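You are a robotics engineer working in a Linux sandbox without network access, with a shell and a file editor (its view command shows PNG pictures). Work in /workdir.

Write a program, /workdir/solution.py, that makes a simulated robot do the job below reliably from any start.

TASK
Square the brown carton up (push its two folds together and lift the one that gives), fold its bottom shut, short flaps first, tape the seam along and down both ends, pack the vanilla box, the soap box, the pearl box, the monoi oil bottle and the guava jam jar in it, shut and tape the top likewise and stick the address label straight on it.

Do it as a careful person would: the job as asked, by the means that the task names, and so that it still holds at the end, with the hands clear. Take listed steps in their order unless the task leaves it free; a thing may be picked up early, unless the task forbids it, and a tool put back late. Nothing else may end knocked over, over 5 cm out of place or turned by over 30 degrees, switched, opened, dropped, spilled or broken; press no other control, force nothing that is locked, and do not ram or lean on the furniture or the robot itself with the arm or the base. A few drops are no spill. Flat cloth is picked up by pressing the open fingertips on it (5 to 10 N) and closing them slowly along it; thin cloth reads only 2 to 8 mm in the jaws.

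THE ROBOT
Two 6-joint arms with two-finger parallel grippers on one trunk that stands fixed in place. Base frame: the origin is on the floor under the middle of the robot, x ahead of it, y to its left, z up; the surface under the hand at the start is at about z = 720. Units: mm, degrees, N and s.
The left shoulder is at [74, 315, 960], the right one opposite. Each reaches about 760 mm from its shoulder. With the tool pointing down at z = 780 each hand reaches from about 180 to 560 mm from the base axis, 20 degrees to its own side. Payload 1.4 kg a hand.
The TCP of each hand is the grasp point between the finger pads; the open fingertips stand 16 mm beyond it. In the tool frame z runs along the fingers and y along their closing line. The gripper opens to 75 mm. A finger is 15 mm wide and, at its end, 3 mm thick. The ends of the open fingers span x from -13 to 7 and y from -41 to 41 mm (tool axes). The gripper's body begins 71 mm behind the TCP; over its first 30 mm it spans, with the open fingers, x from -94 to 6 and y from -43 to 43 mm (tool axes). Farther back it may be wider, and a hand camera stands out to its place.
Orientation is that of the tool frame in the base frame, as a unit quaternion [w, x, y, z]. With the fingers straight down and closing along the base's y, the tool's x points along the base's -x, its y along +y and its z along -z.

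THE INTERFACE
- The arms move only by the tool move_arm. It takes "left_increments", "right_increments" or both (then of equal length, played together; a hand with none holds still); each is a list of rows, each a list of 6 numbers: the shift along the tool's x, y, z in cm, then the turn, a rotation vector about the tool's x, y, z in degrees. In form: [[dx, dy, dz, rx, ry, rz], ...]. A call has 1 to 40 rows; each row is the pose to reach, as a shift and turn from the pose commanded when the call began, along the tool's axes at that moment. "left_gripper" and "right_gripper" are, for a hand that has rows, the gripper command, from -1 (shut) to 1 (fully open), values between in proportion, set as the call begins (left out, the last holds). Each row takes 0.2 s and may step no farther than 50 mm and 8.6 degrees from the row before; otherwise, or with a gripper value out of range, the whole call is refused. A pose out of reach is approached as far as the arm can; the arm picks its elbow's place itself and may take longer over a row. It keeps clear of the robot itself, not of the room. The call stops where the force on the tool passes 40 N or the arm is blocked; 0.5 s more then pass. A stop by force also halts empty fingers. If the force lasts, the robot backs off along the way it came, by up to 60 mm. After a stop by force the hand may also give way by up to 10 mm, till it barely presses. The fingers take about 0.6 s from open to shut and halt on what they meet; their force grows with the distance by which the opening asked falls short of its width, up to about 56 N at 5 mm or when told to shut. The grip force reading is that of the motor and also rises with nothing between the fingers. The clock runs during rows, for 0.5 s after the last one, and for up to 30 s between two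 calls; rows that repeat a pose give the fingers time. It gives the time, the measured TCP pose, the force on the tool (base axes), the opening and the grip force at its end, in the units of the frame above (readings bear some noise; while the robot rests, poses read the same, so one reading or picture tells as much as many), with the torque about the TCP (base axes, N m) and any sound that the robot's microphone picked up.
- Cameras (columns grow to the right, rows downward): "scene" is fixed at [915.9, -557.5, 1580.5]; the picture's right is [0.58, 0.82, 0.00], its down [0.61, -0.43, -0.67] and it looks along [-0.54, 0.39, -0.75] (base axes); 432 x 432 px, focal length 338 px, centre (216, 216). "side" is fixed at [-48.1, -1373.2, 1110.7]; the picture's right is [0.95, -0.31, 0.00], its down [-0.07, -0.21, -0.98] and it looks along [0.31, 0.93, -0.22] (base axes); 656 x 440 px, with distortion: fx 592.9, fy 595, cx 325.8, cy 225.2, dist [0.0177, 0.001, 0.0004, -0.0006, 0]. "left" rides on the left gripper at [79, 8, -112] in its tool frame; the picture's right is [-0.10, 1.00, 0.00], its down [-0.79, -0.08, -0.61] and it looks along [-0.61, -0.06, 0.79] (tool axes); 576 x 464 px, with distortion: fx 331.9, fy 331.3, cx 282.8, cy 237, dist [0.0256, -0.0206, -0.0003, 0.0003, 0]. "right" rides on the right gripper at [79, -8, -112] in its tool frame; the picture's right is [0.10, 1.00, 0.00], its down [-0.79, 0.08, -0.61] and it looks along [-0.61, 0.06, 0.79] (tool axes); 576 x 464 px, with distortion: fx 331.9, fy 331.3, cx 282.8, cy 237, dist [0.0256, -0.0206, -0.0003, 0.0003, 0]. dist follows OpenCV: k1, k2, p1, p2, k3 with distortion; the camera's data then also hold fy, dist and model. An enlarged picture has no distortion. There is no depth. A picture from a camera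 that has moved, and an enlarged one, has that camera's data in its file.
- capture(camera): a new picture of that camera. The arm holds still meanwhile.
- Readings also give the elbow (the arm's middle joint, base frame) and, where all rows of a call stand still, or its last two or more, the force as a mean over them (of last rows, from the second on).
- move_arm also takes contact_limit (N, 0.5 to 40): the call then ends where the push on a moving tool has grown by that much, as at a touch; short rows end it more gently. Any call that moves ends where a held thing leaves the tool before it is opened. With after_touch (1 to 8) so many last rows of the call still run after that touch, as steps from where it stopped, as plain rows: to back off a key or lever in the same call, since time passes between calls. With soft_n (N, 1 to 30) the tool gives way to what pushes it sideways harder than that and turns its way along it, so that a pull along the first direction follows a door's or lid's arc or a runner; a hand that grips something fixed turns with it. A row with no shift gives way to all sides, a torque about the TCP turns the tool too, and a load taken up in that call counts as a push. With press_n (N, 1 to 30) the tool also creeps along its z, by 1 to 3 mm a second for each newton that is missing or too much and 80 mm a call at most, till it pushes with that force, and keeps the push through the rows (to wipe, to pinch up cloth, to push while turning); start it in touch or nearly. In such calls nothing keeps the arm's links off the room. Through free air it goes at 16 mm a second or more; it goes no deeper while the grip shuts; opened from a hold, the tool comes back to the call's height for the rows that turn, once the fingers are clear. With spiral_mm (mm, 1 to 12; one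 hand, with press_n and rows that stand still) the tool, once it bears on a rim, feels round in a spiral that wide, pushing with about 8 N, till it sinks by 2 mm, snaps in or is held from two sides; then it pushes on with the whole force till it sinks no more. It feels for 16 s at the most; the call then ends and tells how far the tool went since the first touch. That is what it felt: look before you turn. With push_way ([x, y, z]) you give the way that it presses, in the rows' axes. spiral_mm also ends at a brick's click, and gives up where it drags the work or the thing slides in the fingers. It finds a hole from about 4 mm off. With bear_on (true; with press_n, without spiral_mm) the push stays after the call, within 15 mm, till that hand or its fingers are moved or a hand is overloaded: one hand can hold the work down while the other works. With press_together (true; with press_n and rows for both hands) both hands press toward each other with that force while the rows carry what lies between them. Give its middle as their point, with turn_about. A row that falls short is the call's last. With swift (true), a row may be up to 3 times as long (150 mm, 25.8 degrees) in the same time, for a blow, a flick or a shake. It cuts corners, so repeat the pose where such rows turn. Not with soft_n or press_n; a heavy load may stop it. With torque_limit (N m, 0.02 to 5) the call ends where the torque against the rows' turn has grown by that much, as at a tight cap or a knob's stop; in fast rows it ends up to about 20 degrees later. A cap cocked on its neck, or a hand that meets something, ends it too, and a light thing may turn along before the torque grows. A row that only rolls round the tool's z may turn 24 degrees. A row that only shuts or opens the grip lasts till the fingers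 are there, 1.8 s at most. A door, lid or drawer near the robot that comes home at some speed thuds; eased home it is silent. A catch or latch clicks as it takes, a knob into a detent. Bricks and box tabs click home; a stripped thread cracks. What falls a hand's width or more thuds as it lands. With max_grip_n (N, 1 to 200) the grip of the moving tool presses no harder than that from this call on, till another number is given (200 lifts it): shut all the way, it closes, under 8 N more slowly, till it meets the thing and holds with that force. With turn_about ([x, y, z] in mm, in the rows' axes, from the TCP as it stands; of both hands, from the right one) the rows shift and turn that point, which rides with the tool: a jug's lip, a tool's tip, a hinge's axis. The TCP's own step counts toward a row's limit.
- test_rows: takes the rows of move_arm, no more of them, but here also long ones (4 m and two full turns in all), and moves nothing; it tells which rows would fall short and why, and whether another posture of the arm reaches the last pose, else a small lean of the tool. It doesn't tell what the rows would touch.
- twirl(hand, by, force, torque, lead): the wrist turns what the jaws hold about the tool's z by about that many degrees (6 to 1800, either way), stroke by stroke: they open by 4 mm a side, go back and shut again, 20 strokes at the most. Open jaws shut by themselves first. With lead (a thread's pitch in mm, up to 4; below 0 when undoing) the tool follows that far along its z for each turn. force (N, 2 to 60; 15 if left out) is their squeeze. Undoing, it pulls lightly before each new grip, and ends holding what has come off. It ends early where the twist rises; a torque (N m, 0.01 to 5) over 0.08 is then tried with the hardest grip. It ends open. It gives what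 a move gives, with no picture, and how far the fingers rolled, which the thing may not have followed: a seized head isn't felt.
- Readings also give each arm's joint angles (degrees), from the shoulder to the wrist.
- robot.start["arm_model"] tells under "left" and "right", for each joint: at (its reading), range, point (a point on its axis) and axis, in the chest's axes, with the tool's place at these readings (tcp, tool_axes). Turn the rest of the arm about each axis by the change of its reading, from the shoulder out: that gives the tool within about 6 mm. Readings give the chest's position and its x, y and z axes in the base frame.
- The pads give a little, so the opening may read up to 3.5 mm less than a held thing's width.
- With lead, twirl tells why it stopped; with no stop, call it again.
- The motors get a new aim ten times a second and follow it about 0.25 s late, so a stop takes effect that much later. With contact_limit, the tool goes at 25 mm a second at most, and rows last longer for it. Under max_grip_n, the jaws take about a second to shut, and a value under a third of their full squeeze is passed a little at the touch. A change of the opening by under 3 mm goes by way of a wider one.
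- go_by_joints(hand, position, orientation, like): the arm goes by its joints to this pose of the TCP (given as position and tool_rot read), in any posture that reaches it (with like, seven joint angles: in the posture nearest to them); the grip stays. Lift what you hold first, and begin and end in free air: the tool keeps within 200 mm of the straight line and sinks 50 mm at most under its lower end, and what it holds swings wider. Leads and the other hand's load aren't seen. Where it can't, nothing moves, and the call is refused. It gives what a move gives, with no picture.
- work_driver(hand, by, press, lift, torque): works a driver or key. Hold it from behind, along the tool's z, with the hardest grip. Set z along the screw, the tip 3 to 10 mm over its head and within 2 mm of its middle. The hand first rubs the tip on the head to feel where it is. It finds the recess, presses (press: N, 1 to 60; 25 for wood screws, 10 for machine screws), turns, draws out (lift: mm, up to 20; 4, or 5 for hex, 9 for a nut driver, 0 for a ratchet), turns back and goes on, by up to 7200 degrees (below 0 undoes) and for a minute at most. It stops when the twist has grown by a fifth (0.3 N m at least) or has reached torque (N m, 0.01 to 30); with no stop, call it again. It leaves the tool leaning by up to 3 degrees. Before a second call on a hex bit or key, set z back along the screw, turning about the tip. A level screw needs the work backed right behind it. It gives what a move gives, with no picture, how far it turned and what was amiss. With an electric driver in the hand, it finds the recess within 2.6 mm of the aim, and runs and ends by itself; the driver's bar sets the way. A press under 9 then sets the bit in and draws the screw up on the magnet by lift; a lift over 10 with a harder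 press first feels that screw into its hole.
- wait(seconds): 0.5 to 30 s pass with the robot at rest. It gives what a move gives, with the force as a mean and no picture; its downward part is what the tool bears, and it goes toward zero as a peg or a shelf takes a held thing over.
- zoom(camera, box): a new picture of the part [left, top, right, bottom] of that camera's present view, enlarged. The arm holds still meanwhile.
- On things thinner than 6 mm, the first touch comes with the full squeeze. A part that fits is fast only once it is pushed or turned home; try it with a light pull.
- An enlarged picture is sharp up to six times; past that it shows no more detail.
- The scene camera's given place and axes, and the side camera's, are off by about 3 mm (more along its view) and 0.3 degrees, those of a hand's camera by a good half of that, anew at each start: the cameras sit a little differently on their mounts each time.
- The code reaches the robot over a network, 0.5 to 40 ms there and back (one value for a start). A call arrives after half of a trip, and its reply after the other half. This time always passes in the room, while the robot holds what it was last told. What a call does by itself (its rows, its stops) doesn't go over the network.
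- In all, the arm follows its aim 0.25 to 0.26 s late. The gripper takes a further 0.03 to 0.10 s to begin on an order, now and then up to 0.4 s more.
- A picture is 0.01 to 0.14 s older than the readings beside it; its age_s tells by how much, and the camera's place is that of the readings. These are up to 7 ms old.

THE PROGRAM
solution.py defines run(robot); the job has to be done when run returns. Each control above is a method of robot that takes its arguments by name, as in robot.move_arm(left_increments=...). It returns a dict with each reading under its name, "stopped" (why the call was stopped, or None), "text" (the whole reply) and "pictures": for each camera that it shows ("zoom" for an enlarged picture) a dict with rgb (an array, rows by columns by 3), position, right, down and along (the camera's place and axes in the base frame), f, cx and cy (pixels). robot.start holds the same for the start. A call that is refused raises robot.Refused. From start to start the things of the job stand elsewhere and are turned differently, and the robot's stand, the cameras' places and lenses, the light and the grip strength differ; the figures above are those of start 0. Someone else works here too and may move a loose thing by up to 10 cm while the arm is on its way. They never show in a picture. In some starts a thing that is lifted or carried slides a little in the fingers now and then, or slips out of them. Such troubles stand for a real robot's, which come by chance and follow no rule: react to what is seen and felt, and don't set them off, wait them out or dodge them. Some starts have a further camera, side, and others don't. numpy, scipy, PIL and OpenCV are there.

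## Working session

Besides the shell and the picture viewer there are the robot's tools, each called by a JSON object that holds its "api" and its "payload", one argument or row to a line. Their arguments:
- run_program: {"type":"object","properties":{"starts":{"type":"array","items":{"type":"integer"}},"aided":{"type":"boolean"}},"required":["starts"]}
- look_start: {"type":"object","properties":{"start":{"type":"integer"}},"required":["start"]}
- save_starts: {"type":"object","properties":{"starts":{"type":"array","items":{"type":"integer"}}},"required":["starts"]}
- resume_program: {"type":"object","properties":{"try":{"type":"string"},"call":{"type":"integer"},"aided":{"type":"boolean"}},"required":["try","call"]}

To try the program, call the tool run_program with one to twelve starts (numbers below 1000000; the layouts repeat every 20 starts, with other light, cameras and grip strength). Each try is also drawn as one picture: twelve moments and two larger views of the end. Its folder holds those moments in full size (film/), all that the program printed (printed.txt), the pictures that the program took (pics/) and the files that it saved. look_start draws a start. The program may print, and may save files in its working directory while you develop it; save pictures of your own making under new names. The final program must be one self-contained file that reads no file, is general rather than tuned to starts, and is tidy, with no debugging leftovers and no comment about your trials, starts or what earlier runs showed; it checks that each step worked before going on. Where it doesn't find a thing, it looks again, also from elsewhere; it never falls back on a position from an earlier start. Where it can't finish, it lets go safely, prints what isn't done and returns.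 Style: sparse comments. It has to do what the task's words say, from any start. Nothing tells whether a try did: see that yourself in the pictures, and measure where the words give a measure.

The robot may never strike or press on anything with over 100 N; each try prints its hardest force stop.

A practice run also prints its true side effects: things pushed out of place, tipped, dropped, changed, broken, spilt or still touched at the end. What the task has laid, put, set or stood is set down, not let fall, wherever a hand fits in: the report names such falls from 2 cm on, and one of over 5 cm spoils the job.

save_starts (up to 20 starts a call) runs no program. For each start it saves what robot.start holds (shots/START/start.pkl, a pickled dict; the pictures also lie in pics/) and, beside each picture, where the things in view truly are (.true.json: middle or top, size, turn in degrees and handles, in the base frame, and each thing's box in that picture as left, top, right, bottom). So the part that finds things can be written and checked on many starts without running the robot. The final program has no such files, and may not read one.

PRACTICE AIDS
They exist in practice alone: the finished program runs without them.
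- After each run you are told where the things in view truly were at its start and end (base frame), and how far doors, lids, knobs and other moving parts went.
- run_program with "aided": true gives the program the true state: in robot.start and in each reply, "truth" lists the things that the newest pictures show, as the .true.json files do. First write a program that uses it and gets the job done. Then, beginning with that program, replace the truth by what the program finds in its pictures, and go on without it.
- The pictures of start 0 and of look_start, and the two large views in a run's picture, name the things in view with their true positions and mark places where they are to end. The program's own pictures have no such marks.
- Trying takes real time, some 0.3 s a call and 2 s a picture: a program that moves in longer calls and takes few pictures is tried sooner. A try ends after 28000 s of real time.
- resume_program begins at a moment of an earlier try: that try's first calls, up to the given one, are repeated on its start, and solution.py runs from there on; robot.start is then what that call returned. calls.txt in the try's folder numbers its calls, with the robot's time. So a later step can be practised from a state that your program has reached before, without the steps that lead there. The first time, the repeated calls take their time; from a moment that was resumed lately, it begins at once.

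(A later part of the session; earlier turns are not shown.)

```bash
cd /workdir; mkdir -p tools view; python3 - <<'E'
import json,pickle,numpy as np,cv2
for s in range(20):
    d=json.load(open(f'shots/{s}/pics/000_scene.true.json'))['things']
    st=pickle.load(open(f'shots/{s}/start.pkl','rb'))
    print('---',s,list(st['pictures']),st['left_position'],st['right_position'],st['chest position'], st['pictures']['scene']['position'],st['pictures']['scene']['f'],st['pictures']['scene']['rgb'].shape)
    for t in d:
        if 'size' in t: print('   ',t['name'],t.get('centre',t.get('top')),t['size'],t['yaw'])
    print('    other',[t['name'][13:] for t in d if 'size' not in t])
E
```

```text
--- 0 ['scene', 'right', 'left', 'side'] [210.7, 514.5, 1009.6] [269.6, -55.5, 972.0] [-0.0, -0.1, 959.9] [ 915.9 -557.5 1580.5] 338.1 (432, 432, 3)
    brown carton [405.0, 35.0, 722.0] [240.0, 111.0, 4.0] -90.0
    vanilla box [488.0, -574.0, 733.0] [130.0, 36.0, 26.0] 179.0
    brown carton inside [355.0, 35.0, 808.0] [228.0, 158.0] -90.0
    soap box [349.0, 301.0, 734.0] [72.0, 46.0, 28.0] -39.0
    pearl box [313.0, 402.0, 737.0] [52.0, 52.0, 35.0] 36.0
    monoi oil bottle [242.0, 315.0, 759.0] [36.0, 36.0, 78.0] 64.0
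    guava jam jar [444.0, 419.0, 753.0] [46.0, 46.0, 66.0] -56.0
    address label [565.0, 295.0, 795.0] [76.0, 114.0, 0.0] -90.0
    other ['back bottom flap', 'front bottom flap', 'right bottom flap', 'left bottom flap', 'back wall', 'right wall', 'left wall', 'back top flap']
--- 1 ['scene', 'right', 'left', 'side'] [239.1, 489.4, 969.9] [270.1, -52.2, 1000.8] [-0.0, -0.0, 959.9] [ 977.2 -423.  1587.4] 344.6 (432, 432, 3)
    brown carton [355.0, -15.0, 722.0] [240.0, 111.0, 4.0] -90.0
    vanilla box [448.0, -581.0, 733.0] [130.0, 36.0, 26.0] 2.0
    brown carton inside [305.0, -15.0, 808.0] [228.0, 158.0] -90.0
    soap box [385.0, 188.0, 734.0] [72.0, 46.0, 28.0] 98.0
    pearl box [334.0, 296.0, 737.0] [52.0, 52.0, 35.0] 106.0
    monoi oil bottle [276.0, 212.0, 759.0] [36.0, 36.0, 78.0] -108.0
    guava jam jar [409.0, 378.0, 753.0] [46.0, 46.0, 66.0] -61.0
    address label [515.0, 245.0, 795.0] [76.0, 114.0, 0.0] -90.0
    other ['left bottom flap', 'front bottom flap', 'left wall', 'back bottom flap', 'back wall', 'right bottom flap', 'left top flap', 'front top flap']
--- 2 ['scene', 'right', 'left', 'side'] [289.5, 314.5, 1030.4] [272.3, -1.6, 973.1] [0.0, 0.1, 960.0] [ 863.6  439.5 1745.1] 323.9 (432, 432, 3)
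    brown carton [361.0, 122.0, 722.0] [240.0, 111.0, 4.0] -76.0
    vanilla box [586.0, -456.0, 733.0] [130.0, 36.0, 26.0] -177.0
    brown carton inside [312.0, 110.0, 808.0] [228.0, 158.0] -76.0
    soap box [335.0, 559.0, 734.0] [72.0, 46.0, 28.0] 159.0
    pearl box [273.0, 361.0, 737.0] [52.0, 52.0, 35.0] 83.0
    monoi oil bottle [260.0, 434.0, 759.0] [36.0, 36.0, 78.0] 38.0
    guava jam jar [436.0, 321.0, 753.0] [46.0, 46.0, 66.0] -180.0
    address label [533.0, 423.0, 795.0] [76.0, 114.0, 0.0] -99.0
    other ['back bottom flap', 'front bottom flap', 'back wall', 'left bottom flap', 'left wall', 'back top flap', 'front top flap', 'left top flap']
--- 3 ['scene', 'right', 'left', 'side'] [233.7, 496.4, 970.7] [271.5, -44.6, 972.2] [-0.1, -0.0, 959.9] [ 239.6  536.3 1738.2] 383.2 (432, 432, 3)
    brown carton [491.0, 6.0, 722.0] [240.0, 111.0, 4.0] -87.0
    vanilla box [696.0, -559.0, 733.0] [130.0, 36.0, 26.0] -4.0
    brown carton inside [442.0, 4.0, 808.0] [228.0, 158.0] -87.0
    soap box [597.0, 310.0, 734.0] [72.0, 46.0, 28.0] 3.0
    pearl box [504.0, 431.0, 737.0] [52.0, 52.0, 35.0] -10.0
    monoi oil bottle [561.0, 198.0, 759.0] [36.0, 36.0, 78.0] -173.0
    guava jam jar [427.0, 403.0, 753.0] [46.0, 46.0, 66.0] -156.0
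    address label [700.0, 337.0, 795.0] [76.0, 114.0, 0.0] -106.0
    other ['front bottom flap', 'left bottom flap', 'back bottom flap', 'right bottom flap', 'left wall', 'back wall', 'right wall', 'left top flap']
--- 4 ['scene', 'right', 'left', 'side'] [344.9, 193.0, 971.5] [315.5, -108.3, 972.3] [0.1, -0.0, 960.1] [ 882.7  544.3 1549. ] 388.2 (432, 432, 3)
    brown carton [505.0, -15.0, 722.0] [240.0, 111.0, 4.0] -90.0
    vanilla box [598.0, -626.0, 733.0] [130.0, 36.0, 26.0] 85.0
    brown carton inside [455.0, -15.0, 808.0] [228.0, 158.0] -90.0
    soap box [423.0, 372.0, 734.0] [72.0, 46.0, 28.0] -88.0
    pearl box [570.0, 337.0, 737.0] [52.0, 52.0, 35.0] -66.0
    monoi oil bottle [371.0, 208.0, 759.0] [36.0, 36.0, 78.0] 152.0
    guava jam jar [494.0, 256.0, 753.0] [46.0, 46.0, 66.0] -117.0
    address label [665.0, 245.0, 795.0] [76.0, 114.0, 0.0] -90.0
    other ['back bottom flap', 'front bottom flap', 'right bottom flap', 'left bottom flap', 'back wall', 'right wall', 'left wall', 'back top flap']
--- 5 ['scene', 'right', 'left', 'side'] [336.1, 269.9, 1021.0] [270.6, -31.5, 973.0] [0.0, -0.1, 960.1] [ 575.7 -800.4 1638.8] 370.7 (432, 432, 3)
    brown carton [425.0, 64.0, 722.0] [240.0, 111.0, 4.0] -89.0
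    vanilla box [309.0, -573.0, 733.0] [130.0, 36.0, 26.0] 1.0
    brown carton inside [375.0, 64.0, 808.0] [228.0, 158.0] -89.0
    soap box [406.0, 448.0, 734.0] [72.0, 46.0, 28.0] -144.0
    pearl box [390.0, 292.0, 737.0] [52.0, 52.0, 35.0] 131.0
    monoi oil bottle [308.0, 315.0, 759.0] [36.0, 36.0, 78.0] -168.0
    guava jam jar [274.0, 398.0, 753.0] [46.0, 46.0, 66.0] -116.0
    address label [532.0, 364.0, 795.0] [76.0, 114.0, 0.0] -91.0
    other ['back bottom flap', 'front bottom flap', 'right bottom flap', 'left bottom flap', 'back wall', 'right wall', 'left wall', 'back top flap']
--- 6 ['scene', 'right', 'left', 'side'] [210.3, 514.4, 969.6] [270.7, -24.4, 972.8] [-0.1, 0.1, 960.0] [ 826.4  623.7 1607.5] 395.8 (432, 432, 3)
    brown carton [456.0, 64.0, 722.0] [240.0, 111.0, 4.0] -88.0
    vanilla box [457.0, -503.0, 733.0] [130.0, 36.0, 26.0] -61.0
    brown carton inside [407.0, 62.0, 808.0] [228.0, 158.0] -88.0
    soap box [443.0, 496.0, 734.0] [72.0, 46.0, 28.0] 4.0
    pearl box [569.0, 336.0, 737.0] [52.0, 52.0, 35.0] 176.0
    monoi oil bottle [448.0, 268.0, 759.0] [36.0, 36.0, 78.0] 7.0
    guava jam jar [355.0, 304.0, 753.0] [46.0, 46.0, 66.0] -82.0
    address label [668.0, 336.0, 795.0] [76.0, 114.0, 0.0] -94.0
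    other ['back bottom flap', 'front bottom flap', 'left bottom flap', 'right bottom flap', 'back wall', 'left wall', 'right wall', 'back top flap']
--- 7 ['scene', 'right', 'left', 'side'] [203.2, 514.4, 970.5] [269.8, -27.1, 972.5] [0.1, 0.1, 960.0] [ 196.7  566.7 1756. ] 422.6 (432, 432, 3)
    vanilla box [598.0, -545.0, 733.0] [130.0, 36.0, 26.0] -101.0
    brown carton inside [458.0, 107.0, 808.0] [228.0, 158.0] -86.0
    soap box [526.0, 409.0, 734.0] [72.0, 46.0, 28.0] 165.0
    pearl box [530.0, 291.0, 737.0] [52.0, 52.0, 35.0] 79.0
    monoi oil bottle [405.0, 310.0, 759.0] [36.0, 36.0, 78.0] 10.0
    guava jam jar [408.0, 381.0, 753.0] [46.0, 46.0, 66.0] -163.0
    address label [666.0, 331.0, 795.0] [76.0, 114.0, 0.0] -107.0
    other ['back bottom flap', 'right bottom flap', 'front bottom flap', 'left bottom flap', 'back wall', 'right wall', 'left wall', 'back top flap', 'right top flap']
--- 8 ['scene', 'right', 'left', 'side'] [220.3, 511.4, 1029.5] [268.0, -59.9, 971.7] [0.0, -0.1, 959.9] [ 355.1  793.2 1561.4] 421.5 (432, 432, 3)
    brown carton [493.0, 56.0, 722.0] [240.0, 111.0, 4.0] -88.0
    vanilla box [610.0, -491.0, 733.0] [130.0, 36.0, 26.0] -177.0
    brown carton inside [443.0, 54.0, 808.0] [228.0, 158.0] -88.0
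    soap box [657.0, 409.0, 734.0] [72.0, 46.0, 28.0] -17.0
    pearl box [477.0, 435.0, 737.0] [52.0, 52.0, 35.0] -83.0
    monoi oil bottle [482.0, 234.0, 759.0] [36.0, 36.0, 78.0] 141.0
    guava jam jar [554.0, 322.0, 753.0] [46.0, 46.0, 66.0] 82.0
    address label [758.0, 367.0, 795.0] [76.0, 114.0, 0.0] -92.0
    other ['back bottom flap', 'front bottom flap', 'left bottom flap', 'back wall', 'left wall', 'back top flap', 'front top flap', 'left top flap']
--- 9 ['scene', 'right', 'left', 'side'] [157.6, 537.9, 971.2] [272.1, 23.0, 973.0] [-0.0, 0.0, 960.0] [ 982.3  190.3 1724. ] 318.1 (432, 432, 3)
    brown carton [396.0, 164.0, 722.0] [240.0, 111.0, 4.0] -67.0
    vanilla box [377.0, -466.0, 733.0] [130.0, 36.0, 26.0] -153.0
    brown carton inside [350.0, 145.0, 808.0] [228.0, 158.0] -67.0
    soap box [425.0, 373.0, 734.0] [72.0, 46.0, 28.0] 24.0
    pearl box [290.0, 401.0, 737.0] [52.0, 52.0, 35.0] 171.0
    monoi oil bottle [286.0, 559.0, 759.0] [36.0, 36.0, 78.0] -2.0
    guava jam jar [440.0, 555.0, 753.0] [46.0, 46.0, 66.0] 145.0
    address label [549.0, 437.0, 795.0] [76.0, 114.0, 0.0] -90.0
    other ['back bottom flap', 'front bottom flap', 'left bottom flap', 'right bottom flap', 'back wall', 'left wall', 'right wall', 'back top flap']
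--- 10 ['scene', 'right', 'left', 'side'] [340.6, 203.0, 971.7] [267.2, -67.3, 1000.1] [-0.1, -0.1, 959.9] [  212.2 -1002.5  1391.1] 447.3 (432, 432, 3)
    brown carton [505.0, 35.0, 722.0] [240.0, 111.0, 4.0] -90.0
    vanilla box [536.0, -583.0, 733.0] [130.0, 36.0, 26.0] 71.0
    brown carton inside [455.0, 35.0, 808.0] [228.0, 158.0] -90.0
    soap box [494.0, 249.0, 734.0] [72.0, 46.0, 28.0] 0.0
    pearl box [551.0, 334.0, 737.0] [52.0, 52.0, 35.0] 149.0
    monoi oil bottle [359.0, 257.0, 759.0] [36.0, 36.0, 78.0] -14.0
    guava jam jar [441.0, 359.0, 753.0] [46.0, 46.0, 66.0] -56.0
    address label [665.0, 295.0, 795.0] [76.0, 114.0, 0.0] -90.0
    other ['left bottom flap', 'front bottom flap', 'back bottom flap', 'left wall', 'right bottom flap', 'back wall', 'right wall', 'left top flap']
--- 11 ['scene', 'right', 'left', 'side'] [312.8, 245.2, 971.4] [267.4, -60.8, 971.7] [0.1, 0.0, 960.1] [ 864.5 -474.1 1689.4] 356.0 (432, 432, 3)
    brown carton [377.0, 29.0, 722.0] [240.0, 111.0, 4.0] -94.0
    vanilla box [484.0, -525.0, 733.0] [130.0, 36.0, 26.0] -47.0
    brown carton inside [328.0, 33.0, 808.0] [228.0, 158.0] -94.0
    soap box [467.0, 229.0, 734.0] [72.0, 46.0, 28.0] -14.0
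    pearl box [506.0, 387.0, 737.0] [52.0, 52.0, 35.0] -12.0
    monoi oil bottle [431.0, 461.0, 759.0] [36.0, 36.0, 78.0] 40.0
    guava jam jar [286.0, 310.0, 753.0] [46.0, 46.0, 66.0] 147.0
    address label [602.0, 300.0, 795.0] [76.0, 114.0, 0.0] -75.0
    other ['back bottom flap', 'front bottom flap', 'left bottom flap', 'back wall', 'left wall', 'back top flap', 'front top flap', 'left top flap']
--- 12 ['scene', 'right', 'left', 'side'] [321.4, 409.7, 971.3] [271.4, -16.8, 972.9] [0.1, -0.1, 959.9] [1222.     2.  1595.2] 286.8 (432, 432, 3)
    brown carton [526.0, 164.0, 722.0] [240.0, 111.0, 4.0] -86.0
    vanilla box [695.0, -404.0, 733.0] [130.0, 36.0, 26.0] -11.0
    brown carton inside [476.0, 161.0, 808.0] [228.0, 158.0] -86.0
    soap box [402.0, 373.0, 734.0] [72.0, 46.0, 28.0] -72.0
    pearl box [525.0, 455.0, 737.0] [52.0, 52.0, 35.0] -62.0
    monoi oil bottle [633.0, 560.0, 759.0] [36.0, 36.0, 78.0] 39.0
    guava jam jar [458.0, 541.0, 753.0] [46.0, 46.0, 66.0] 1.0
    address label [666.0, 385.0, 795.0] [76.0, 114.0, 0.0] -82.0
    label feeder [692.0, 388.0, 757.0] [120.0, 118.0, 75.0] -82.0
    other ['back bottom flap', 'right bottom flap', 'front bottom flap', 'left bottom flap', 'back wall', 'left wall', 'back top flap']
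--- 13 ['scene', 'right', 'left', 'side'] [277.4, 404.0, 1009.0] [315.0, -347.5, 966.1] [-0.0, 0.0, 959.9] [  32.1 -449.4 1683.5] 375.3 (432, 432, 3)
    brown carton [489.0, 162.0, 722.0] [240.0, 111.0, 4.0] -92.0
    vanilla box [442.0, -368.0, 733.0] [130.0, 36.0, 26.0] 18.0
    brown carton inside [440.0, 164.0, 808.0] [228.0, 158.0] -92.0
    soap box [390.0, 582.0, 734.0] [72.0, 46.0, 28.0] -33.0
    pearl box [417.0, 381.0, 737.0] [52.0, 52.0, 35.0] -83.0
    monoi oil bottle [297.0, 550.0, 759.0] [36.0, 36.0, 78.0] 159.0
    guava jam jar [552.0, 569.0, 753.0] [46.0, 46.0, 66.0] -32.0
    address label [603.0, 442.0, 795.0] [76.0, 114.0, 0.0] -100.0
    blue tape gun [544.0, -216.0, 749.0] [307.0, 125.0, 58.0] 14.0
    label feeder [629.0, 438.0, 757.0] [120.0, 118.0, 75.0] -100.0
    other ['left bottom flap', 'front bottom flap', 'right bottom flap', 'left wall', 'back bottom flap', 'right wall']
--- 14 ['scene', 'right', 'left', 'side'] [260.1, 293.3, 1023.3] [274.1, 15.3, 972.2] [-0.0, -0.0, 960.1] [1073.7  -97.6 1558.9] 316.3 (432, 432, 3)
    brown carton [405.0, 135.0, 722.0] [240.0, 111.0, 4.0] -90.0
    vanilla box [443.0, -448.0, 733.0] [130.0, 36.0, 26.0] -175.0
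    brown carton inside [355.0, 135.0, 808.0] [228.0, 158.0] -90.0
    soap box [390.0, 370.0, 734.0] [72.0, 46.0, 28.0] 161.0
    pearl box [384.0, 453.0, 737.0] [52.0, 52.0, 35.0] 45.0
    monoi oil bottle [288.0, 351.0, 759.0] [36.0, 36.0, 78.0] -175.0
    guava jam jar [378.0, 536.0, 753.0] [46.0, 46.0, 66.0] 124.0
    address label [565.0, 395.0, 795.0] [76.0, 114.0, 0.0] -90.0
    other ['back bottom flap', 'right bottom flap', 'front bottom flap', 'back wall', 'left bottom flap', 'right wall', 'left wall', 'back top flap']
--- 15 ['scene', 'right', 'left', 'side'] [306.8, 381.0, 993.5] [269.4, 26.9, 974.0] [-0.1, -0.0, 960.1] [ 841.2 -503.6 1597.4] 357.9 (432, 432, 3)
    brown carton [347.0, 112.0, 722.0] [240.0, 111.0, 4.0] -82.0
    vanilla box [510.0, -451.0, 733.0] [130.0, 36.0, 26.0] -13.0
    brown carton inside [298.0, 105.0, 808.0] [228.0, 158.0] -82.0
    soap box [366.0, 527.0, 734.0] [72.0, 46.0, 28.0] -6.0
    pearl box [442.0, 397.0, 737.0] [52.0, 52.0, 35.0] 23.0
    monoi oil bottle [514.0, 269.0, 759.0] [36.0, 36.0, 78.0] 136.0
    guava jam jar [309.0, 413.0, 753.0] [46.0, 46.0, 66.0] 110.0
    address label [588.0, 422.0, 795.0] [76.0, 114.0, 0.0] -82.0
    other ['back bottom flap', 'front bottom flap', 'left bottom flap', 'back wall', 'left wall', 'back top flap', 'front top flap', 'left top flap']
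--- 16 ['scene', 'right', 'left', 'side'] [328.8, 318.6, 1002.5] [303.5, -386.3, 969.9] [-0.2, 0.1, 960.0] [ 989.8 -425.2 1619.3] 328.1 (432, 432, 3)
    brown carton [419.0, 83.0, 722.0] [240.0, 111.0, 4.0] -75.0
    vanilla box [449.0, -514.0, 733.0] [130.0, 36.0, 26.0] 174.0
    brown carton inside [371.0, 71.0, 808.0] [228.0, 158.0] -75.0
    soap box [415.0, 277.0, 734.0] [72.0, 46.0, 28.0] 32.0
    pearl box [507.0, 471.0, 737.0] [52.0, 52.0, 35.0] 108.0
    monoi oil bottle [341.0, 410.0, 759.0] [36.0, 36.0, 78.0] -64.0
    guava jam jar [327.0, 326.0, 753.0] [46.0, 46.0, 66.0] 104.0
    address label [614.0, 391.0, 795.0] [76.0, 114.0, 0.0] -112.0
    blue tape gun [474.0, -286.0, 749.0] [307.0, 125.0, 58.0] 5.0
    other ['left wall', 'left bottom flap', 'right bottom flap', 'left top flap', 'back bottom flap', 'front bottom flap', 'front top flap']
--- 17 ['scene', 'right', 'left', 'side'] [197.8, 523.1, 1010.0] [303.1, -389.3, 969.5] [0.1, 0.1, 959.9] [ 743.   717.9 1583. ] 428.1 (432, 432, 3)
    brown carton [455.0, 85.0, 722.0] [240.0, 111.0, 4.0] -90.0
    vanilla box [559.0, -510.0, 733.0] [130.0, 36.0, 26.0] 115.0
    brown carton inside [405.0, 85.0, 808.0] [228.0, 158.0] -90.0
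    soap box [381.0, 477.0, 734.0] [72.0, 46.0, 28.0] 73.0
    pearl box [520.0, 387.0, 737.0] [52.0, 52.0, 35.0] -96.0
    monoi oil bottle [480.0, 459.0, 759.0] [36.0, 36.0, 78.0] -82.0
    guava jam jar [317.0, 262.0, 753.0] [46.0, 46.0, 66.0] 155.0
    address label [615.0, 345.0, 795.0] [76.0, 114.0, 0.0] -90.0
    blue tape gun [474.0, -321.0, 749.0] [307.0, 125.0, 58.0] 10.0
    other ['right bottom flap', 'back bottom flap', 'right wall', 'back wall']
--- 18 ['scene', 'right', 'left', 'side'] [171.5, 541.1, 965.5] [311.1, -357.7, 968.4] [0.1, 0.2, 959.9] [ 816.6 -573.9 1620.4] 324.9 (432, 432, 3)
    brown carton [417.0, 116.0, 722.0] [240.0, 111.0, 4.0] -111.0
    vanilla box [309.0, -454.0, 733.0] [130.0, 36.0, 26.0] 77.0
    brown carton inside [371.0, 134.0, 808.0] [228.0, 158.0] -111.0
    soap box [356.0, 349.0, 734.0] [72.0, 46.0, 28.0] 100.0
    pearl box [460.0, 411.0, 737.0] [52.0, 52.0, 35.0] 33.0
    monoi oil bottle [282.0, 317.0, 759.0] [36.0, 36.0, 78.0] -46.0
    guava jam jar [297.0, 518.0, 753.0] [46.0, 46.0, 66.0] -67.0
    address label [593.0, 430.0, 795.0] [76.0, 114.0, 0.0] -120.0
    blue tape gun [426.0, -286.0, 749.0] [307.0, 125.0, 58.0] 4.0
    other ['right top flap', 'right wall', 'back top flap', 'back wall', 'right bottom flap', 'back bottom flap', 'left bottom flap']
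--- 19 ['scene', 'right', 'left', 'side'] [352.8, 281.8, 971.8] [269.0, -7.2, 972.6] [0.1, 0.0, 959.9] [ 242.6 -646.  1674. ] 525.8 (432, 432, 3)
    brown carton [520.0, 117.0, 722.0] [240.0, 111.0, 4.0] -80.0
    vanilla box [628.0, -448.0, 733.0] [130.0, 36.0, 26.0] -26.0
    brown carton inside [471.0, 109.0, 808.0] [228.0, 158.0] -80.0
    soap box [512.0, 307.0, 734.0] [72.0, 46.0, 28.0] 75.0
    pearl box [534.0, 437.0, 737.0] [52.0, 52.0, 35.0] -109.0
    monoi oil bottle [407.0, 263.0, 759.0] [36.0, 36.0, 78.0] 103.0
    guava jam jar [443.0, 396.0, 753.0] [46.0, 46.0, 66.0] 89.0
    address label [689.0, 418.0, 795.0] [76.0, 114.0, 0.0] -89.0
    other ['left bottom flap', 'front bottom flap', 'back bottom flap', 'left wall', 'right bottom flap', 'left top flap', 'back wall', 'right wall']
```

```bash
cd /workdir; python3 - <<'E'
import json,pickle,numpy as np,cv2
ims=[]
for s in range(20):
    st=pickle.load(open(f'shots/{s}/start.pkl','rb'))
    im=st['pictures']['scene']['rgb'][:,:,::-1].copy()
    im=cv2.resize(im,(432,432))
    cv2.putText(im,str(s),(5,25),0,0.9,(0,255,255),2)
    ims.append(im)
cv2.imwrite('view/a.png',np.vstack([np.hstack(ims[i*4:i*4+4]) for i in range(3)]))
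cv2.imwrite('view/b.png',np.vstack([np.hstack(ims[i*4:i*4+4]) for i in range(3,5)]))
E
```

```text
(no output)
```

View /workdir/view/a.png

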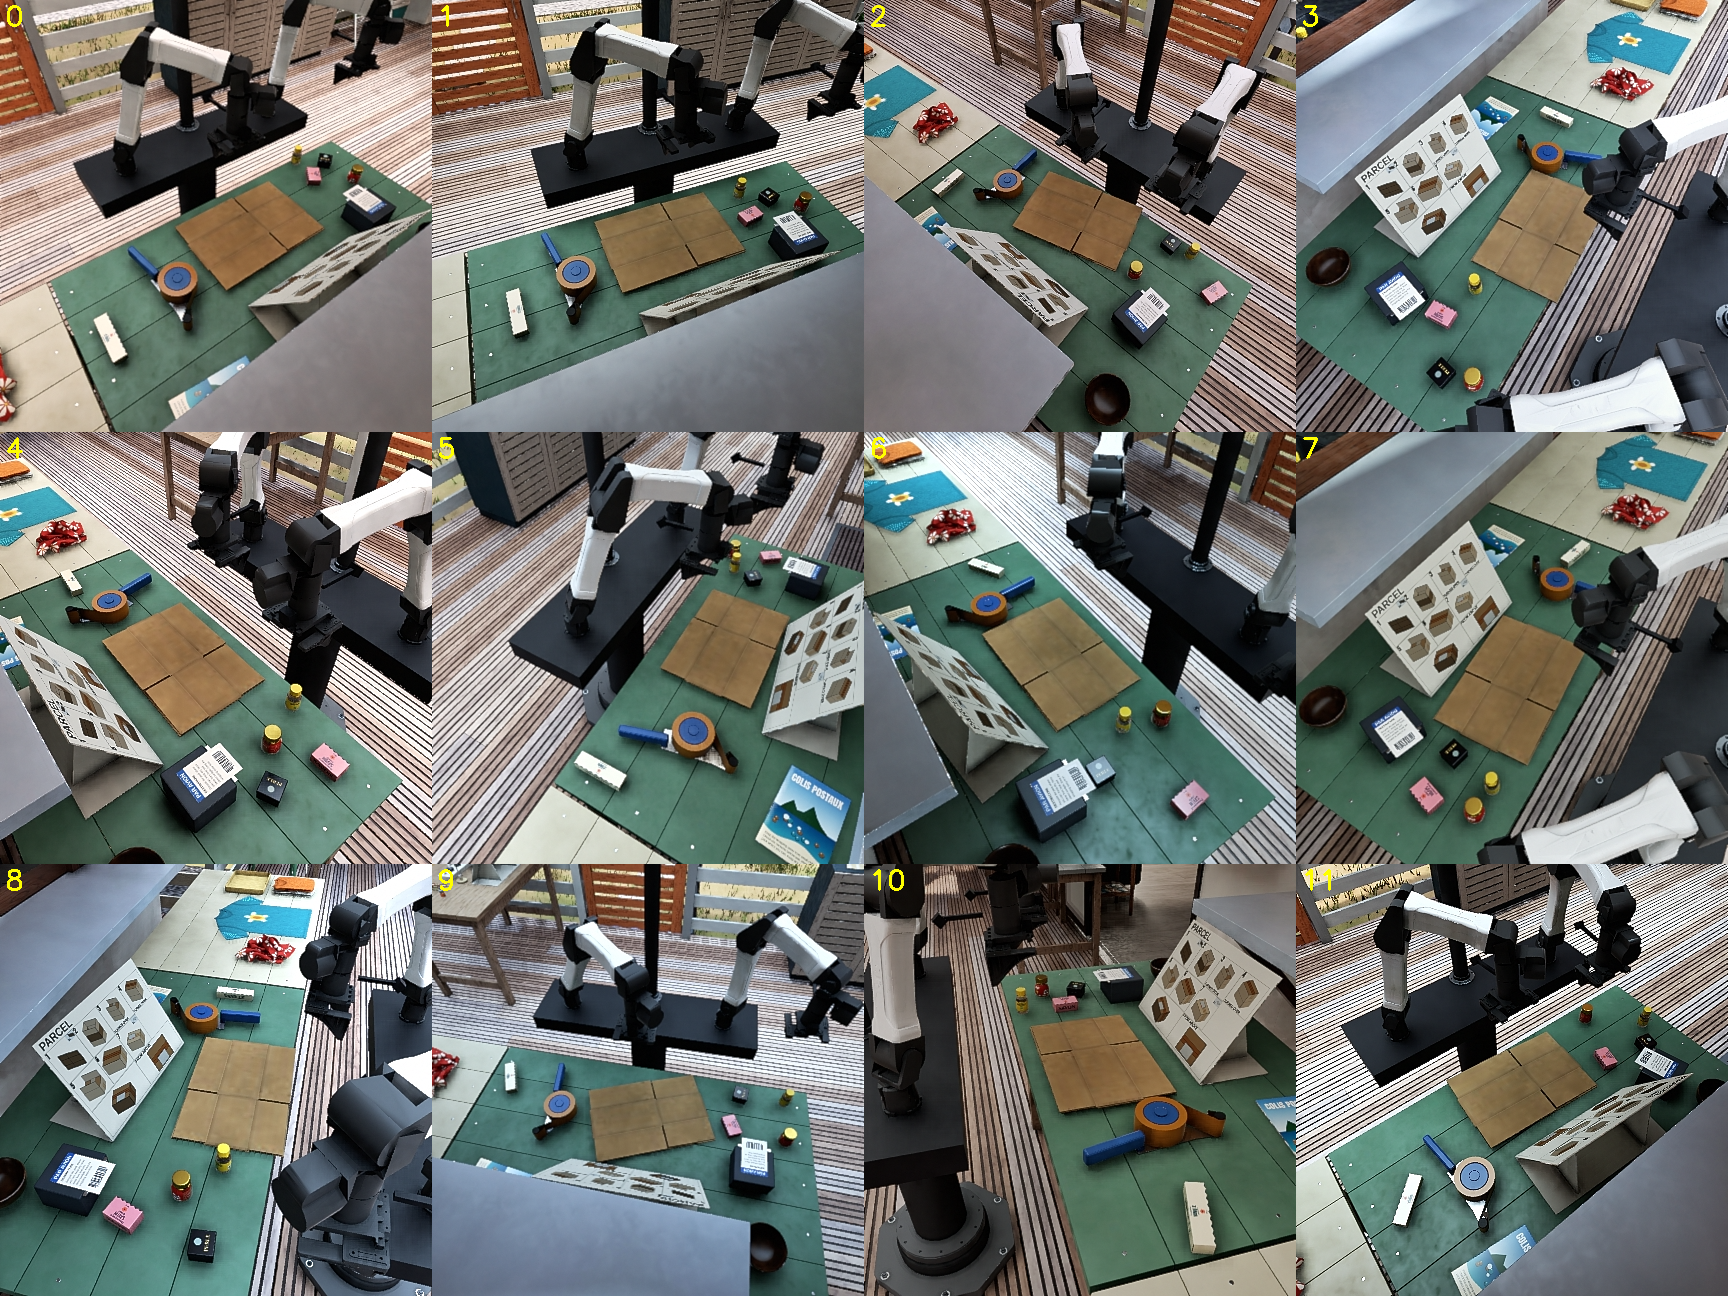

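View /workdir/view/b.png

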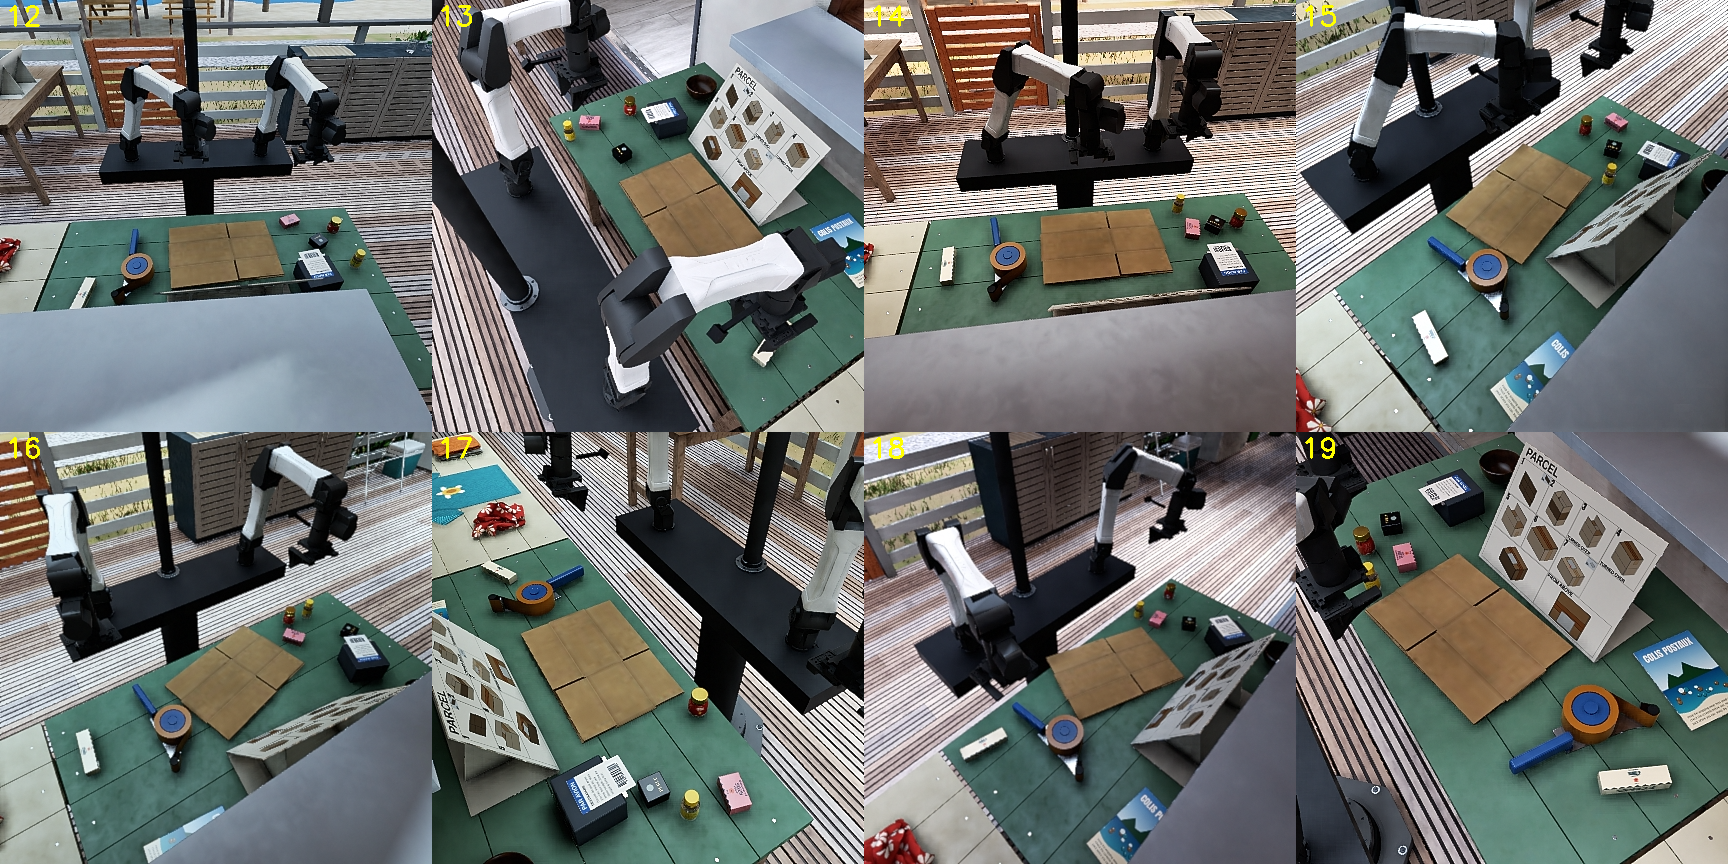

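```bash
cd /workdir; python3 - <<'E'
import json,pickle,numpy as np,cv2
names={}
for s in range(20):
    for c in ['scene','left','right','side']:
        d=json.load(open(f'shots/{s}/pics/000_{c}.true.json'))['things']
        for t in d:
            if t['name'] not in names: names[t['name']]=(s,t)
for k,v in names.items(): print(v)
E
cat > solution.py <<'E'
import numpy as np, cv2
def run(robot):
    print(robot.start.keys())
    print(robot.start.get('truth'))
    print([m for m in dir(robot)])
    def z(cam,box,name):
        r=robot.zoom(camera=cam,box=box)
        print({k:v for k,v in r['pictures']['zoom'].items() if k!='rgb'}, r['pictures']['zoom']['rgb'].shape)
    z('scene',[270,20,432,220],'a')
    z('scene',[210,210,350,320],'b')
    z('scene',[280,100,400,200],'b')
    r=robot.capture(camera='side')
    print(r['text'])
    print(r.keys())
E
```

```text
(0, {'name': 'brown carton', 'centre': [405.0, 35.0, 722.0], 'size': [240.0, 111.0, 4.0], 'yaw': -90.0, 'tilt': 0, 'foot_top_z': [720.0, 723.0]})
(0, {'name': 'vanilla box', 'centre': [488.0, -574.0, 733.0], 'size': [130.0, 36.0, 26.0], 'yaw': 179.0, 'tilt': 0, 'foot_top_z': [720.0, 746.0], 'box': [94, 313, 129, 366]})
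(0, {'name': 'brown carton inside', 'top': [355.0, 35.0, 808.0], 'size': [228.0, 158.0], 'yaw': -90.0})
(0, {'name': 'soap box', 'centre': [349.0, 301.0, 734.0], 'size': [72.0, 46.0, 28.0], 'yaw': -39.0, 'tilt': 0, 'foot_top_z': [720.0, 748.0], 'box': [305, 167, 321, 186]})
(0, {'name': 'pearl box', 'centre': [313.0, 402.0, 737.0], 'size': [52.0, 52.0, 35.0], 'yaw': 36.0, 'tilt': 0, 'foot_top_z': [720.0, 755.0], 'box': [317, 153, 333, 169]})
(0, {'name': 'monoi oil bottle', 'centre': [242.0, 315.0, 759.0], 'size': [36.0, 36.0, 78.0], 'yaw': 64.0, 'tilt': 0, 'foot_top_z': [720.0, 798.0], 'box': [291, 145, 302, 166]})
(0, {'name': 'guava jam jar', 'centre': [444.0, 419.0, 753.0], 'size': [46.0, 46.0, 66.0], 'yaw': -56.0, 'tilt': 0, 'foot_top_z': [720.0, 786.0], 'box': [347, 164, 364, 185]})
(0, {'name': 'address label', 'centre': [565.0, 295.0, 795.0], 'size': [76.0, 114.0, 0.0], 'yaw': -90.0, 'tilt': 0, 'foot_top_z': [794.0, 796.0], 'box': [343, 185, 386, 214]})
(0, {'name': 'brown carton back bottom flap', 'centre': [306.0, -135.0, 732.0], 'handles': [[271.0, -174.0, 732.0]], 'moves': 'turns', 'axis': [0.0, -1.0, 0.0], 'pivot': [349.0, -135.0, 732.0], 'now': 0.0, 'shut_open': [90.0, 0.0], 'box': [175, 198, 247, 244]})
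(0, {'name': 'brown carton front bottom flap', 'centre': [306.0, 35.0, 722.0], 'handles': [[271.0, 74.0, 722.0]], 'moves': 'turns', 'axis': [0.0, 1.0, 0.0], 'pivot': [349.0, 35.0, 722.0], 'now': 0.0, 'shut_open': [90.0, 0.0]})
(0, {'name': 'brown carton right bottom flap', 'centre': [310.0, -170.0, 725.0], 'handles': [[275.0, -143.0, 724.0]], 'moves': 'turns', 'axis': [0.0, 1.0, -0.03], 'pivot': [353.0, -170.0, 725.0], 'now': -0.0, 'shut_open': [90.0, 0.0]})
(0, {'name': 'brown carton left bottom flap', 'centre': [310.0, 70.0, 729.0], 'handles': [[275.0, 43.0, 730.0]], 'moves': 'turns', 'axis': [0.0, -1.0, 0.03], 'pivot': [353.0, 70.0, 729.0], 'now': 0.0, 'shut_open': [90.0, 0.0], 'box': [234, 181, 284, 212]})
(0, {'name': 'brown carton back wall', 'centre': [405.0, -135.0, 732.0], 'moves': 'turns', 'axis': [-1.0, 0.0, 0.0], 'pivot': [405.0, -255.0, 730.0], 'now': 178.0, 'shut_open': [90.0, 0.0], 'box': [188, 212, 270, 270]})
(0, {'name': 'brown carton right wall', 'centre': [405.0, -170.0, 725.0], 'moves': 'turns', 'axis': [-1.0, 0.0, 0.0], 'pivot': [405.0, -85.0, 723.0], 'now': 2.0, 'shut_open': [90.0, 0.0]})
(0, {'name': 'brown carton left wall', 'centre': [405.0, 70.0, 729.0], 'moves': 'turns', 'axis': [-1.0, 0.0, 0.0], 'pivot': [405.0, -15.0, 730.0], 'now': 2.0, 'shut_open': [90.0, 0.0], 'box': [249, 194, 306, 232]})
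(0, {'name': 'brown carton back top flap', 'centre': [504.0, -135.0, 732.0], 'handles': [[539.0, -135.0, 732.0]], 'moves': 'turns', 'axis': [0.0, 1.0, 0.0], 'pivot': [461.0, -135.0, 732.0], 'now': 0.0, 'shut_open': [90.0, 0.0], 'box': [209, 234, 287, 290]})
(1, {'name': 'brown carton left top flap', 'centre': [450.0, 20.0, 729.0], 'handles': [[485.0, 20.0, 729.0]], 'moves': 'turns', 'axis': [0.0, 1.0, -0.03], 'pivot': [407.0, 20.0, 729.0], 'now': 0.0, 'shut_open': [90.0, 0.0], 'box': [254, 230, 314, 266]})
(1, {'name': 'brown carton front top flap', 'centre': [454.0, -15.0, 722.0], 'handles': [[489.0, -15.0, 722.0]], 'moves': 'turns', 'axis': [0.0, -1.0, 0.0], 'pivot': [411.0, -15.0, 722.0], 'now': 0.0, 'shut_open': [90.0, 0.0], 'box': [245, 246, 314, 276]})
(7, {'name': 'brown carton right top flap', 'centre': [616.0, -89.0, 725.0], 'handles': [[651.0, -86.0, 725.0]], 'moves': 'turns', 'axis': [0.06, -1.0, 0.03], 'pivot': [573.0, -91.0, 725.0], 'now': -0.0, 'shut_open': [90.0, 0.0]})
(12, {'name': 'label feeder', 'centre': [692.0, 388.0, 757.0], 'size': [120.0, 118.0, 75.0], 'yaw': -82.0, 'tilt': 0, 'foot_top_z': [720.0, 795.0], 'box': [293, 254, 344, 293]})
(13, {'name': 'blue tape gun', 'centre': [544.0, -216.0, 749.0], 'size': [307.0, 125.0, 58.0], 'yaw': 14.0, 'tilt': 0, 'foot_top_z': [720.0, 778.0], 'handles': [[457.0, -255.0, 749.0]]})
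```

{"api": "run_program", "payload": {
  "starts": [10],
  "aided": true
}}

```text
start 10: the program ran to its end; ended at 0 s after 4 calls; force stops 0; side effects: none; picture: runs/002_start10/film.png
truly, at the start (base frame, mm): brown carton middle [505.0, 35.0, 722.0], turned -90.0 degrees; vanilla box middle [536.0, -583.0, 733.0], turned 71.0 degrees; brown carton inside top [455.0, 35.0, 808.0], turned -90.0 degrees; soap box middle [494.0, 249.0, 734.0], turned 0.0 degrees; pearl box middle [551.0, 334.0, 737.0], turned 149.0 degrees; monoi oil bottle middle [359.0, 257.0, 759.0], turned -14.0 degrees; guava jam jar middle [441.0, 359.0, 753.0], turned -56.0 degrees; address label middle [665.0, 295.0, 795.0], turned -90.0 degrees; brown carton left bottom flap middle [410.0, 70.0, 729.0], turned to 0.0 degrees (shut 90.0, open 0.0); brown carton front bottom flap middle [406.0, 35.0, 722.0], turned to 0.0 degrees (shut 90.0, open 0.0); brown carton back bottom flap middle [406.0, -135.0, 732.0], turned to 0.0 degrees (shut 90.0, open 0.0); brown carton left wall middle [505.0, 70.0, 729.0], turned to 2.0 degrees (shut 90.0, open 0.0); brown carton right bottom flap middle [410.0, -170.0, 725.0], turned to -0.0 degrees (shut 90.0, open 0.0); brown carton back wall middle [505.0, -135.0, 732.0], turned to 178.0 degrees (shut 90.0, open 0.0); brown carton right wall middle [505.0, -170.0, 725.0], turned to 2.0 degrees (shut 90.0, open 0.0); brown carton left top flap middle [600.0, 70.0, 729.0], turned to 0.0 degrees (shut 90.0, open 0.0)
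truly, at the end (base frame, mm): brown carton middle [505.0, 35.0, 722.0], turned -90.0 degrees; vanilla box middle [536.0, -583.0, 733.0], turned 71.0 degrees; brown carton inside top [455.0, 35.0, 808.0], turned -90.0 degrees; soap box middle [494.0, 249.0, 734.0], turned 0.0 degrees; pearl box middle [551.0, 334.0, 737.0], turned 149.0 degrees; monoi oil bottle middle [359.0, 257.0, 759.0], turned -14.0 degrees; guava jam jar middle [441.0, 359.0, 753.0], turned -56.0 degrees; address label middle [665.0, 295.0, 795.0], turned -90.0 degrees; brown carton left bottom flap middle [410.0, 70.0, 729.0], turned to 0.0 degrees (shut 90.0, open 0.0); brown carton front bottom flap middle [406.0, 35.0, 722.0], turned to 0.0 degrees (shut 90.0, open 0.0); brown carton back bottom flap middle [406.0, -135.0, 732.0], turned to 0.0 degrees (shut 90.0, open 0.0); brown carton left wall middle [505.0, 70.0, 729.0], turned to 2.0 degrees (shut 90.0, open 0.0); brown carton right bottom flap middle [410.0, -170.0, 725.0], turned to -0.0 degrees (shut 90.0, open 0.0); brown carton back wall middle [505.0, -135.0, 732.0], turned to 178.0 degrees (shut 90.0, open 0.0); brown carton right wall middle [505.0, -170.0, 725.0], turned to 2.0 degrees (shut 90.0, open 0.0); brown carton left top flap middle [600.0, 70.0, 729.0], turned to 0.0 degrees (shut 90.0, open 0.0)
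truly, parts that move: brown carton left bottom flap turns from 90 (shut) to 0 (open) degrees: 0 at the start, 0 to 0 on the way, 0 at the end; brown carton front bottom flap turns from 90 (shut) to 0 (open) degrees: 0 at the start, 0 to 0 on the way, 0 at the end; brown carton back bottom flap turns from 90 (shut) to 0 (open) degrees: 0 at the start, 0 to 0 on the way, 0 at the end; brown carton left wall turns from 90 (shut) to 0 (open) degrees: 2 at the start, 2 to 2 on the way, 2 at the end; brown carton right bottom flap turns from 90 (shut) to 0 (open) degrees: -0 at the start, -0 to -0 on the way, -0 at the end; brown carton back wall turns from 90 (shut) to 0 (open) degrees: 178 at the start, 178 to 178 on the way, 178 at the end; brown carton right wall turns from 90 (shut) to 0 (open) degrees: 2 at the start, 2 to 2 on the way, 2 at the end; brown carton left top flap turns from 90 (shut) to 0 (open) degrees: 0 at the start, 0 to 0 on the way, 0 at the end
n carton back bottom flap', 'centre': [406.0, -135.0, 732.0], 'handles': [[371.0, -174.0, 732.0]], 'moves': 'turns', 'axis': [0.0, -1.0, 0.0], 'pivot': [449.0, -135.0, 732.0], 'now': 0.0, 'shut_open': [90.0, 0.0]}, {'name': 'brown carton left wall', 'centre': [505.0, 70.0, 729.0], 'moves': 'turns', 'axis': [-1.0, 0.0, 0.0], 'pivot': [505.0, -15.0, 730.0], 'now': 2.0, 'shut_open': [90.0, 0.0]}, {'name': 'brown carton right bottom flap', 'centre': [410.0, -170.0, 725.0], 'handles': [[375.0, -143.0, 724.0]], 'moves': 'turns', 'axis': [0.0, 1.0, -0.03], 'pivot': [453.0, -170.0, 725.0], 'now': -0.0, 'shut_open': [90.0, 0.0]}, {'name': 'brown carton back wall', 'centre': [505.0, -135.0, 732.0], 'moves': 'turns', 'axis': [-1.0, 0.0, 0.0], 'pivot': [505.0, -255.0, 730.0], 'now': 178.0, 'shut_open': [90.0, 0.0]}, {'name':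 'brown carton right wall', 'centre': [505.0, -170.0, 725.0], 'moves': 'turns', 'axis': [-1.0, 0.0, 0.0], 'pivot': [505.0, -85.0, 723.0], 'now': 2.0, 'shut_open': [90.0, 0.0]}, {'name': 'brown carton left top flap', 'centre': [600.0, 70.0, 729.0], 'handles': [[635.0, 70.0, 729.0]], 'moves': 'turns', 'axis': [0.0, 1.0, -0.03], 'pivot': [557.0, 70.0, 729.0], 'now': 0.0, 'shut_open': [90.0, 0.0]}]
['Refused', '__class__', '__delattr__', '__dict__', '__dir__', '__doc__', '__eq__', '__firstlineno__', '__format__', '__ge__', '__getattr__', '__getattribute__', '__getstate__', '__gt__', '__hash__', '__init__', '__init_subclass__', '__le__', '__lt__', '__module__', '__ne__', '__new__', '__reduce__', '__reduce_ex__', '__repr__', '__setattr__', '__sizeof__', '__static_attributes__', '__str__', '__subclasshook__', '__weakref__', '_answer', '_n', 'start']
{'position': array([  212.2, -1002.5,  1391.1]), 'right': array([ 0.9673, -0.2538,  0.    ]), 'down': array([-0.1507, -0.5745, -0.8045]), 'along': array([ 0.2042,  0.7782, -0.5939]), 'f': 966.2, 'cx': -34.6, 'cy': 423.4, 'age_s': 0.035} (432, 432, 3)
{'position': array([  212.2, -1002.5,  1391.1]), 'right': array([ 0.9673, -0.2538,  0.    ]), 'down': array([-0.1507, -0.5745, -0.8045]), 'along': array([ 0.2042,  0.7782, -0.5939]), 'f': 1380.3, 'cx': 18.5, 'cy': 64.8, 'age_s': 0.045} (432, 432, 3)
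{'position': array([  212.2, -1002.5,  1391.1]), 'right': array([ 0.9673, -0.2538,  0.    ]), 'down': array([-0.1507, -0.5745, -0.8045]), 'along': array([ 0.2042,  0.7782, -0.5939]), 'f': 1610.3, 'cx': -230.4, 'cy': 453.6, 'age_s': 0.029} (432, 432, 3)
taken
dict_keys(['stopped', 'text', 'taken', 'truth', 'pictures'])
```

```bash
cd /workdir; ls -R runs; cat runs/002_start10/calls.txt; python3 - <<'E'
import cv2,glob,numpy as np
fs=sorted(glob.glob('runs/002_start10/pics/*zoom*.png'))
print(fs)
ims=[cv2.resize(cv2.imread(f),(648,648),interpolation=cv2.INTER_CUBIC) for f in fs]
cv2.imwrite('view/a.png',np.hstack(ims))
E
```

```text
runs:
002_start10

runs/002_start10:
calls.txt
film
film.png
pics
printed.txt
solution.py

runs/002_start10/film:
00_0s.png
01_0s.png
02_0s.png
03_0s.png
04_0s.png
05_0s.png
06_0s.png
07_0s.png
08_0s.png
09_0s.png
10_0s.png
11_0s.png

runs/002_start10/pics:
000_left.json
000_left.png
000_right.json
000_right.png
000_scene.json
000_scene.png
000_side.json
000_side.png
001_zoom.json
001_zoom.png
002_zoom.json
002_zoom.png
003_zoom.json
003_zoom.png
004_side.json
004_side.png
1 0.1 s zoom
2 0.1 s zoom
3 0.1 s zoom
4 0.1 s capture
['runs/002_start10/pics/001_zoom.png', 'runs/002_start10/pics/002_zoom.png', 'runs/002_start10/pics/003_zoom.png']
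```

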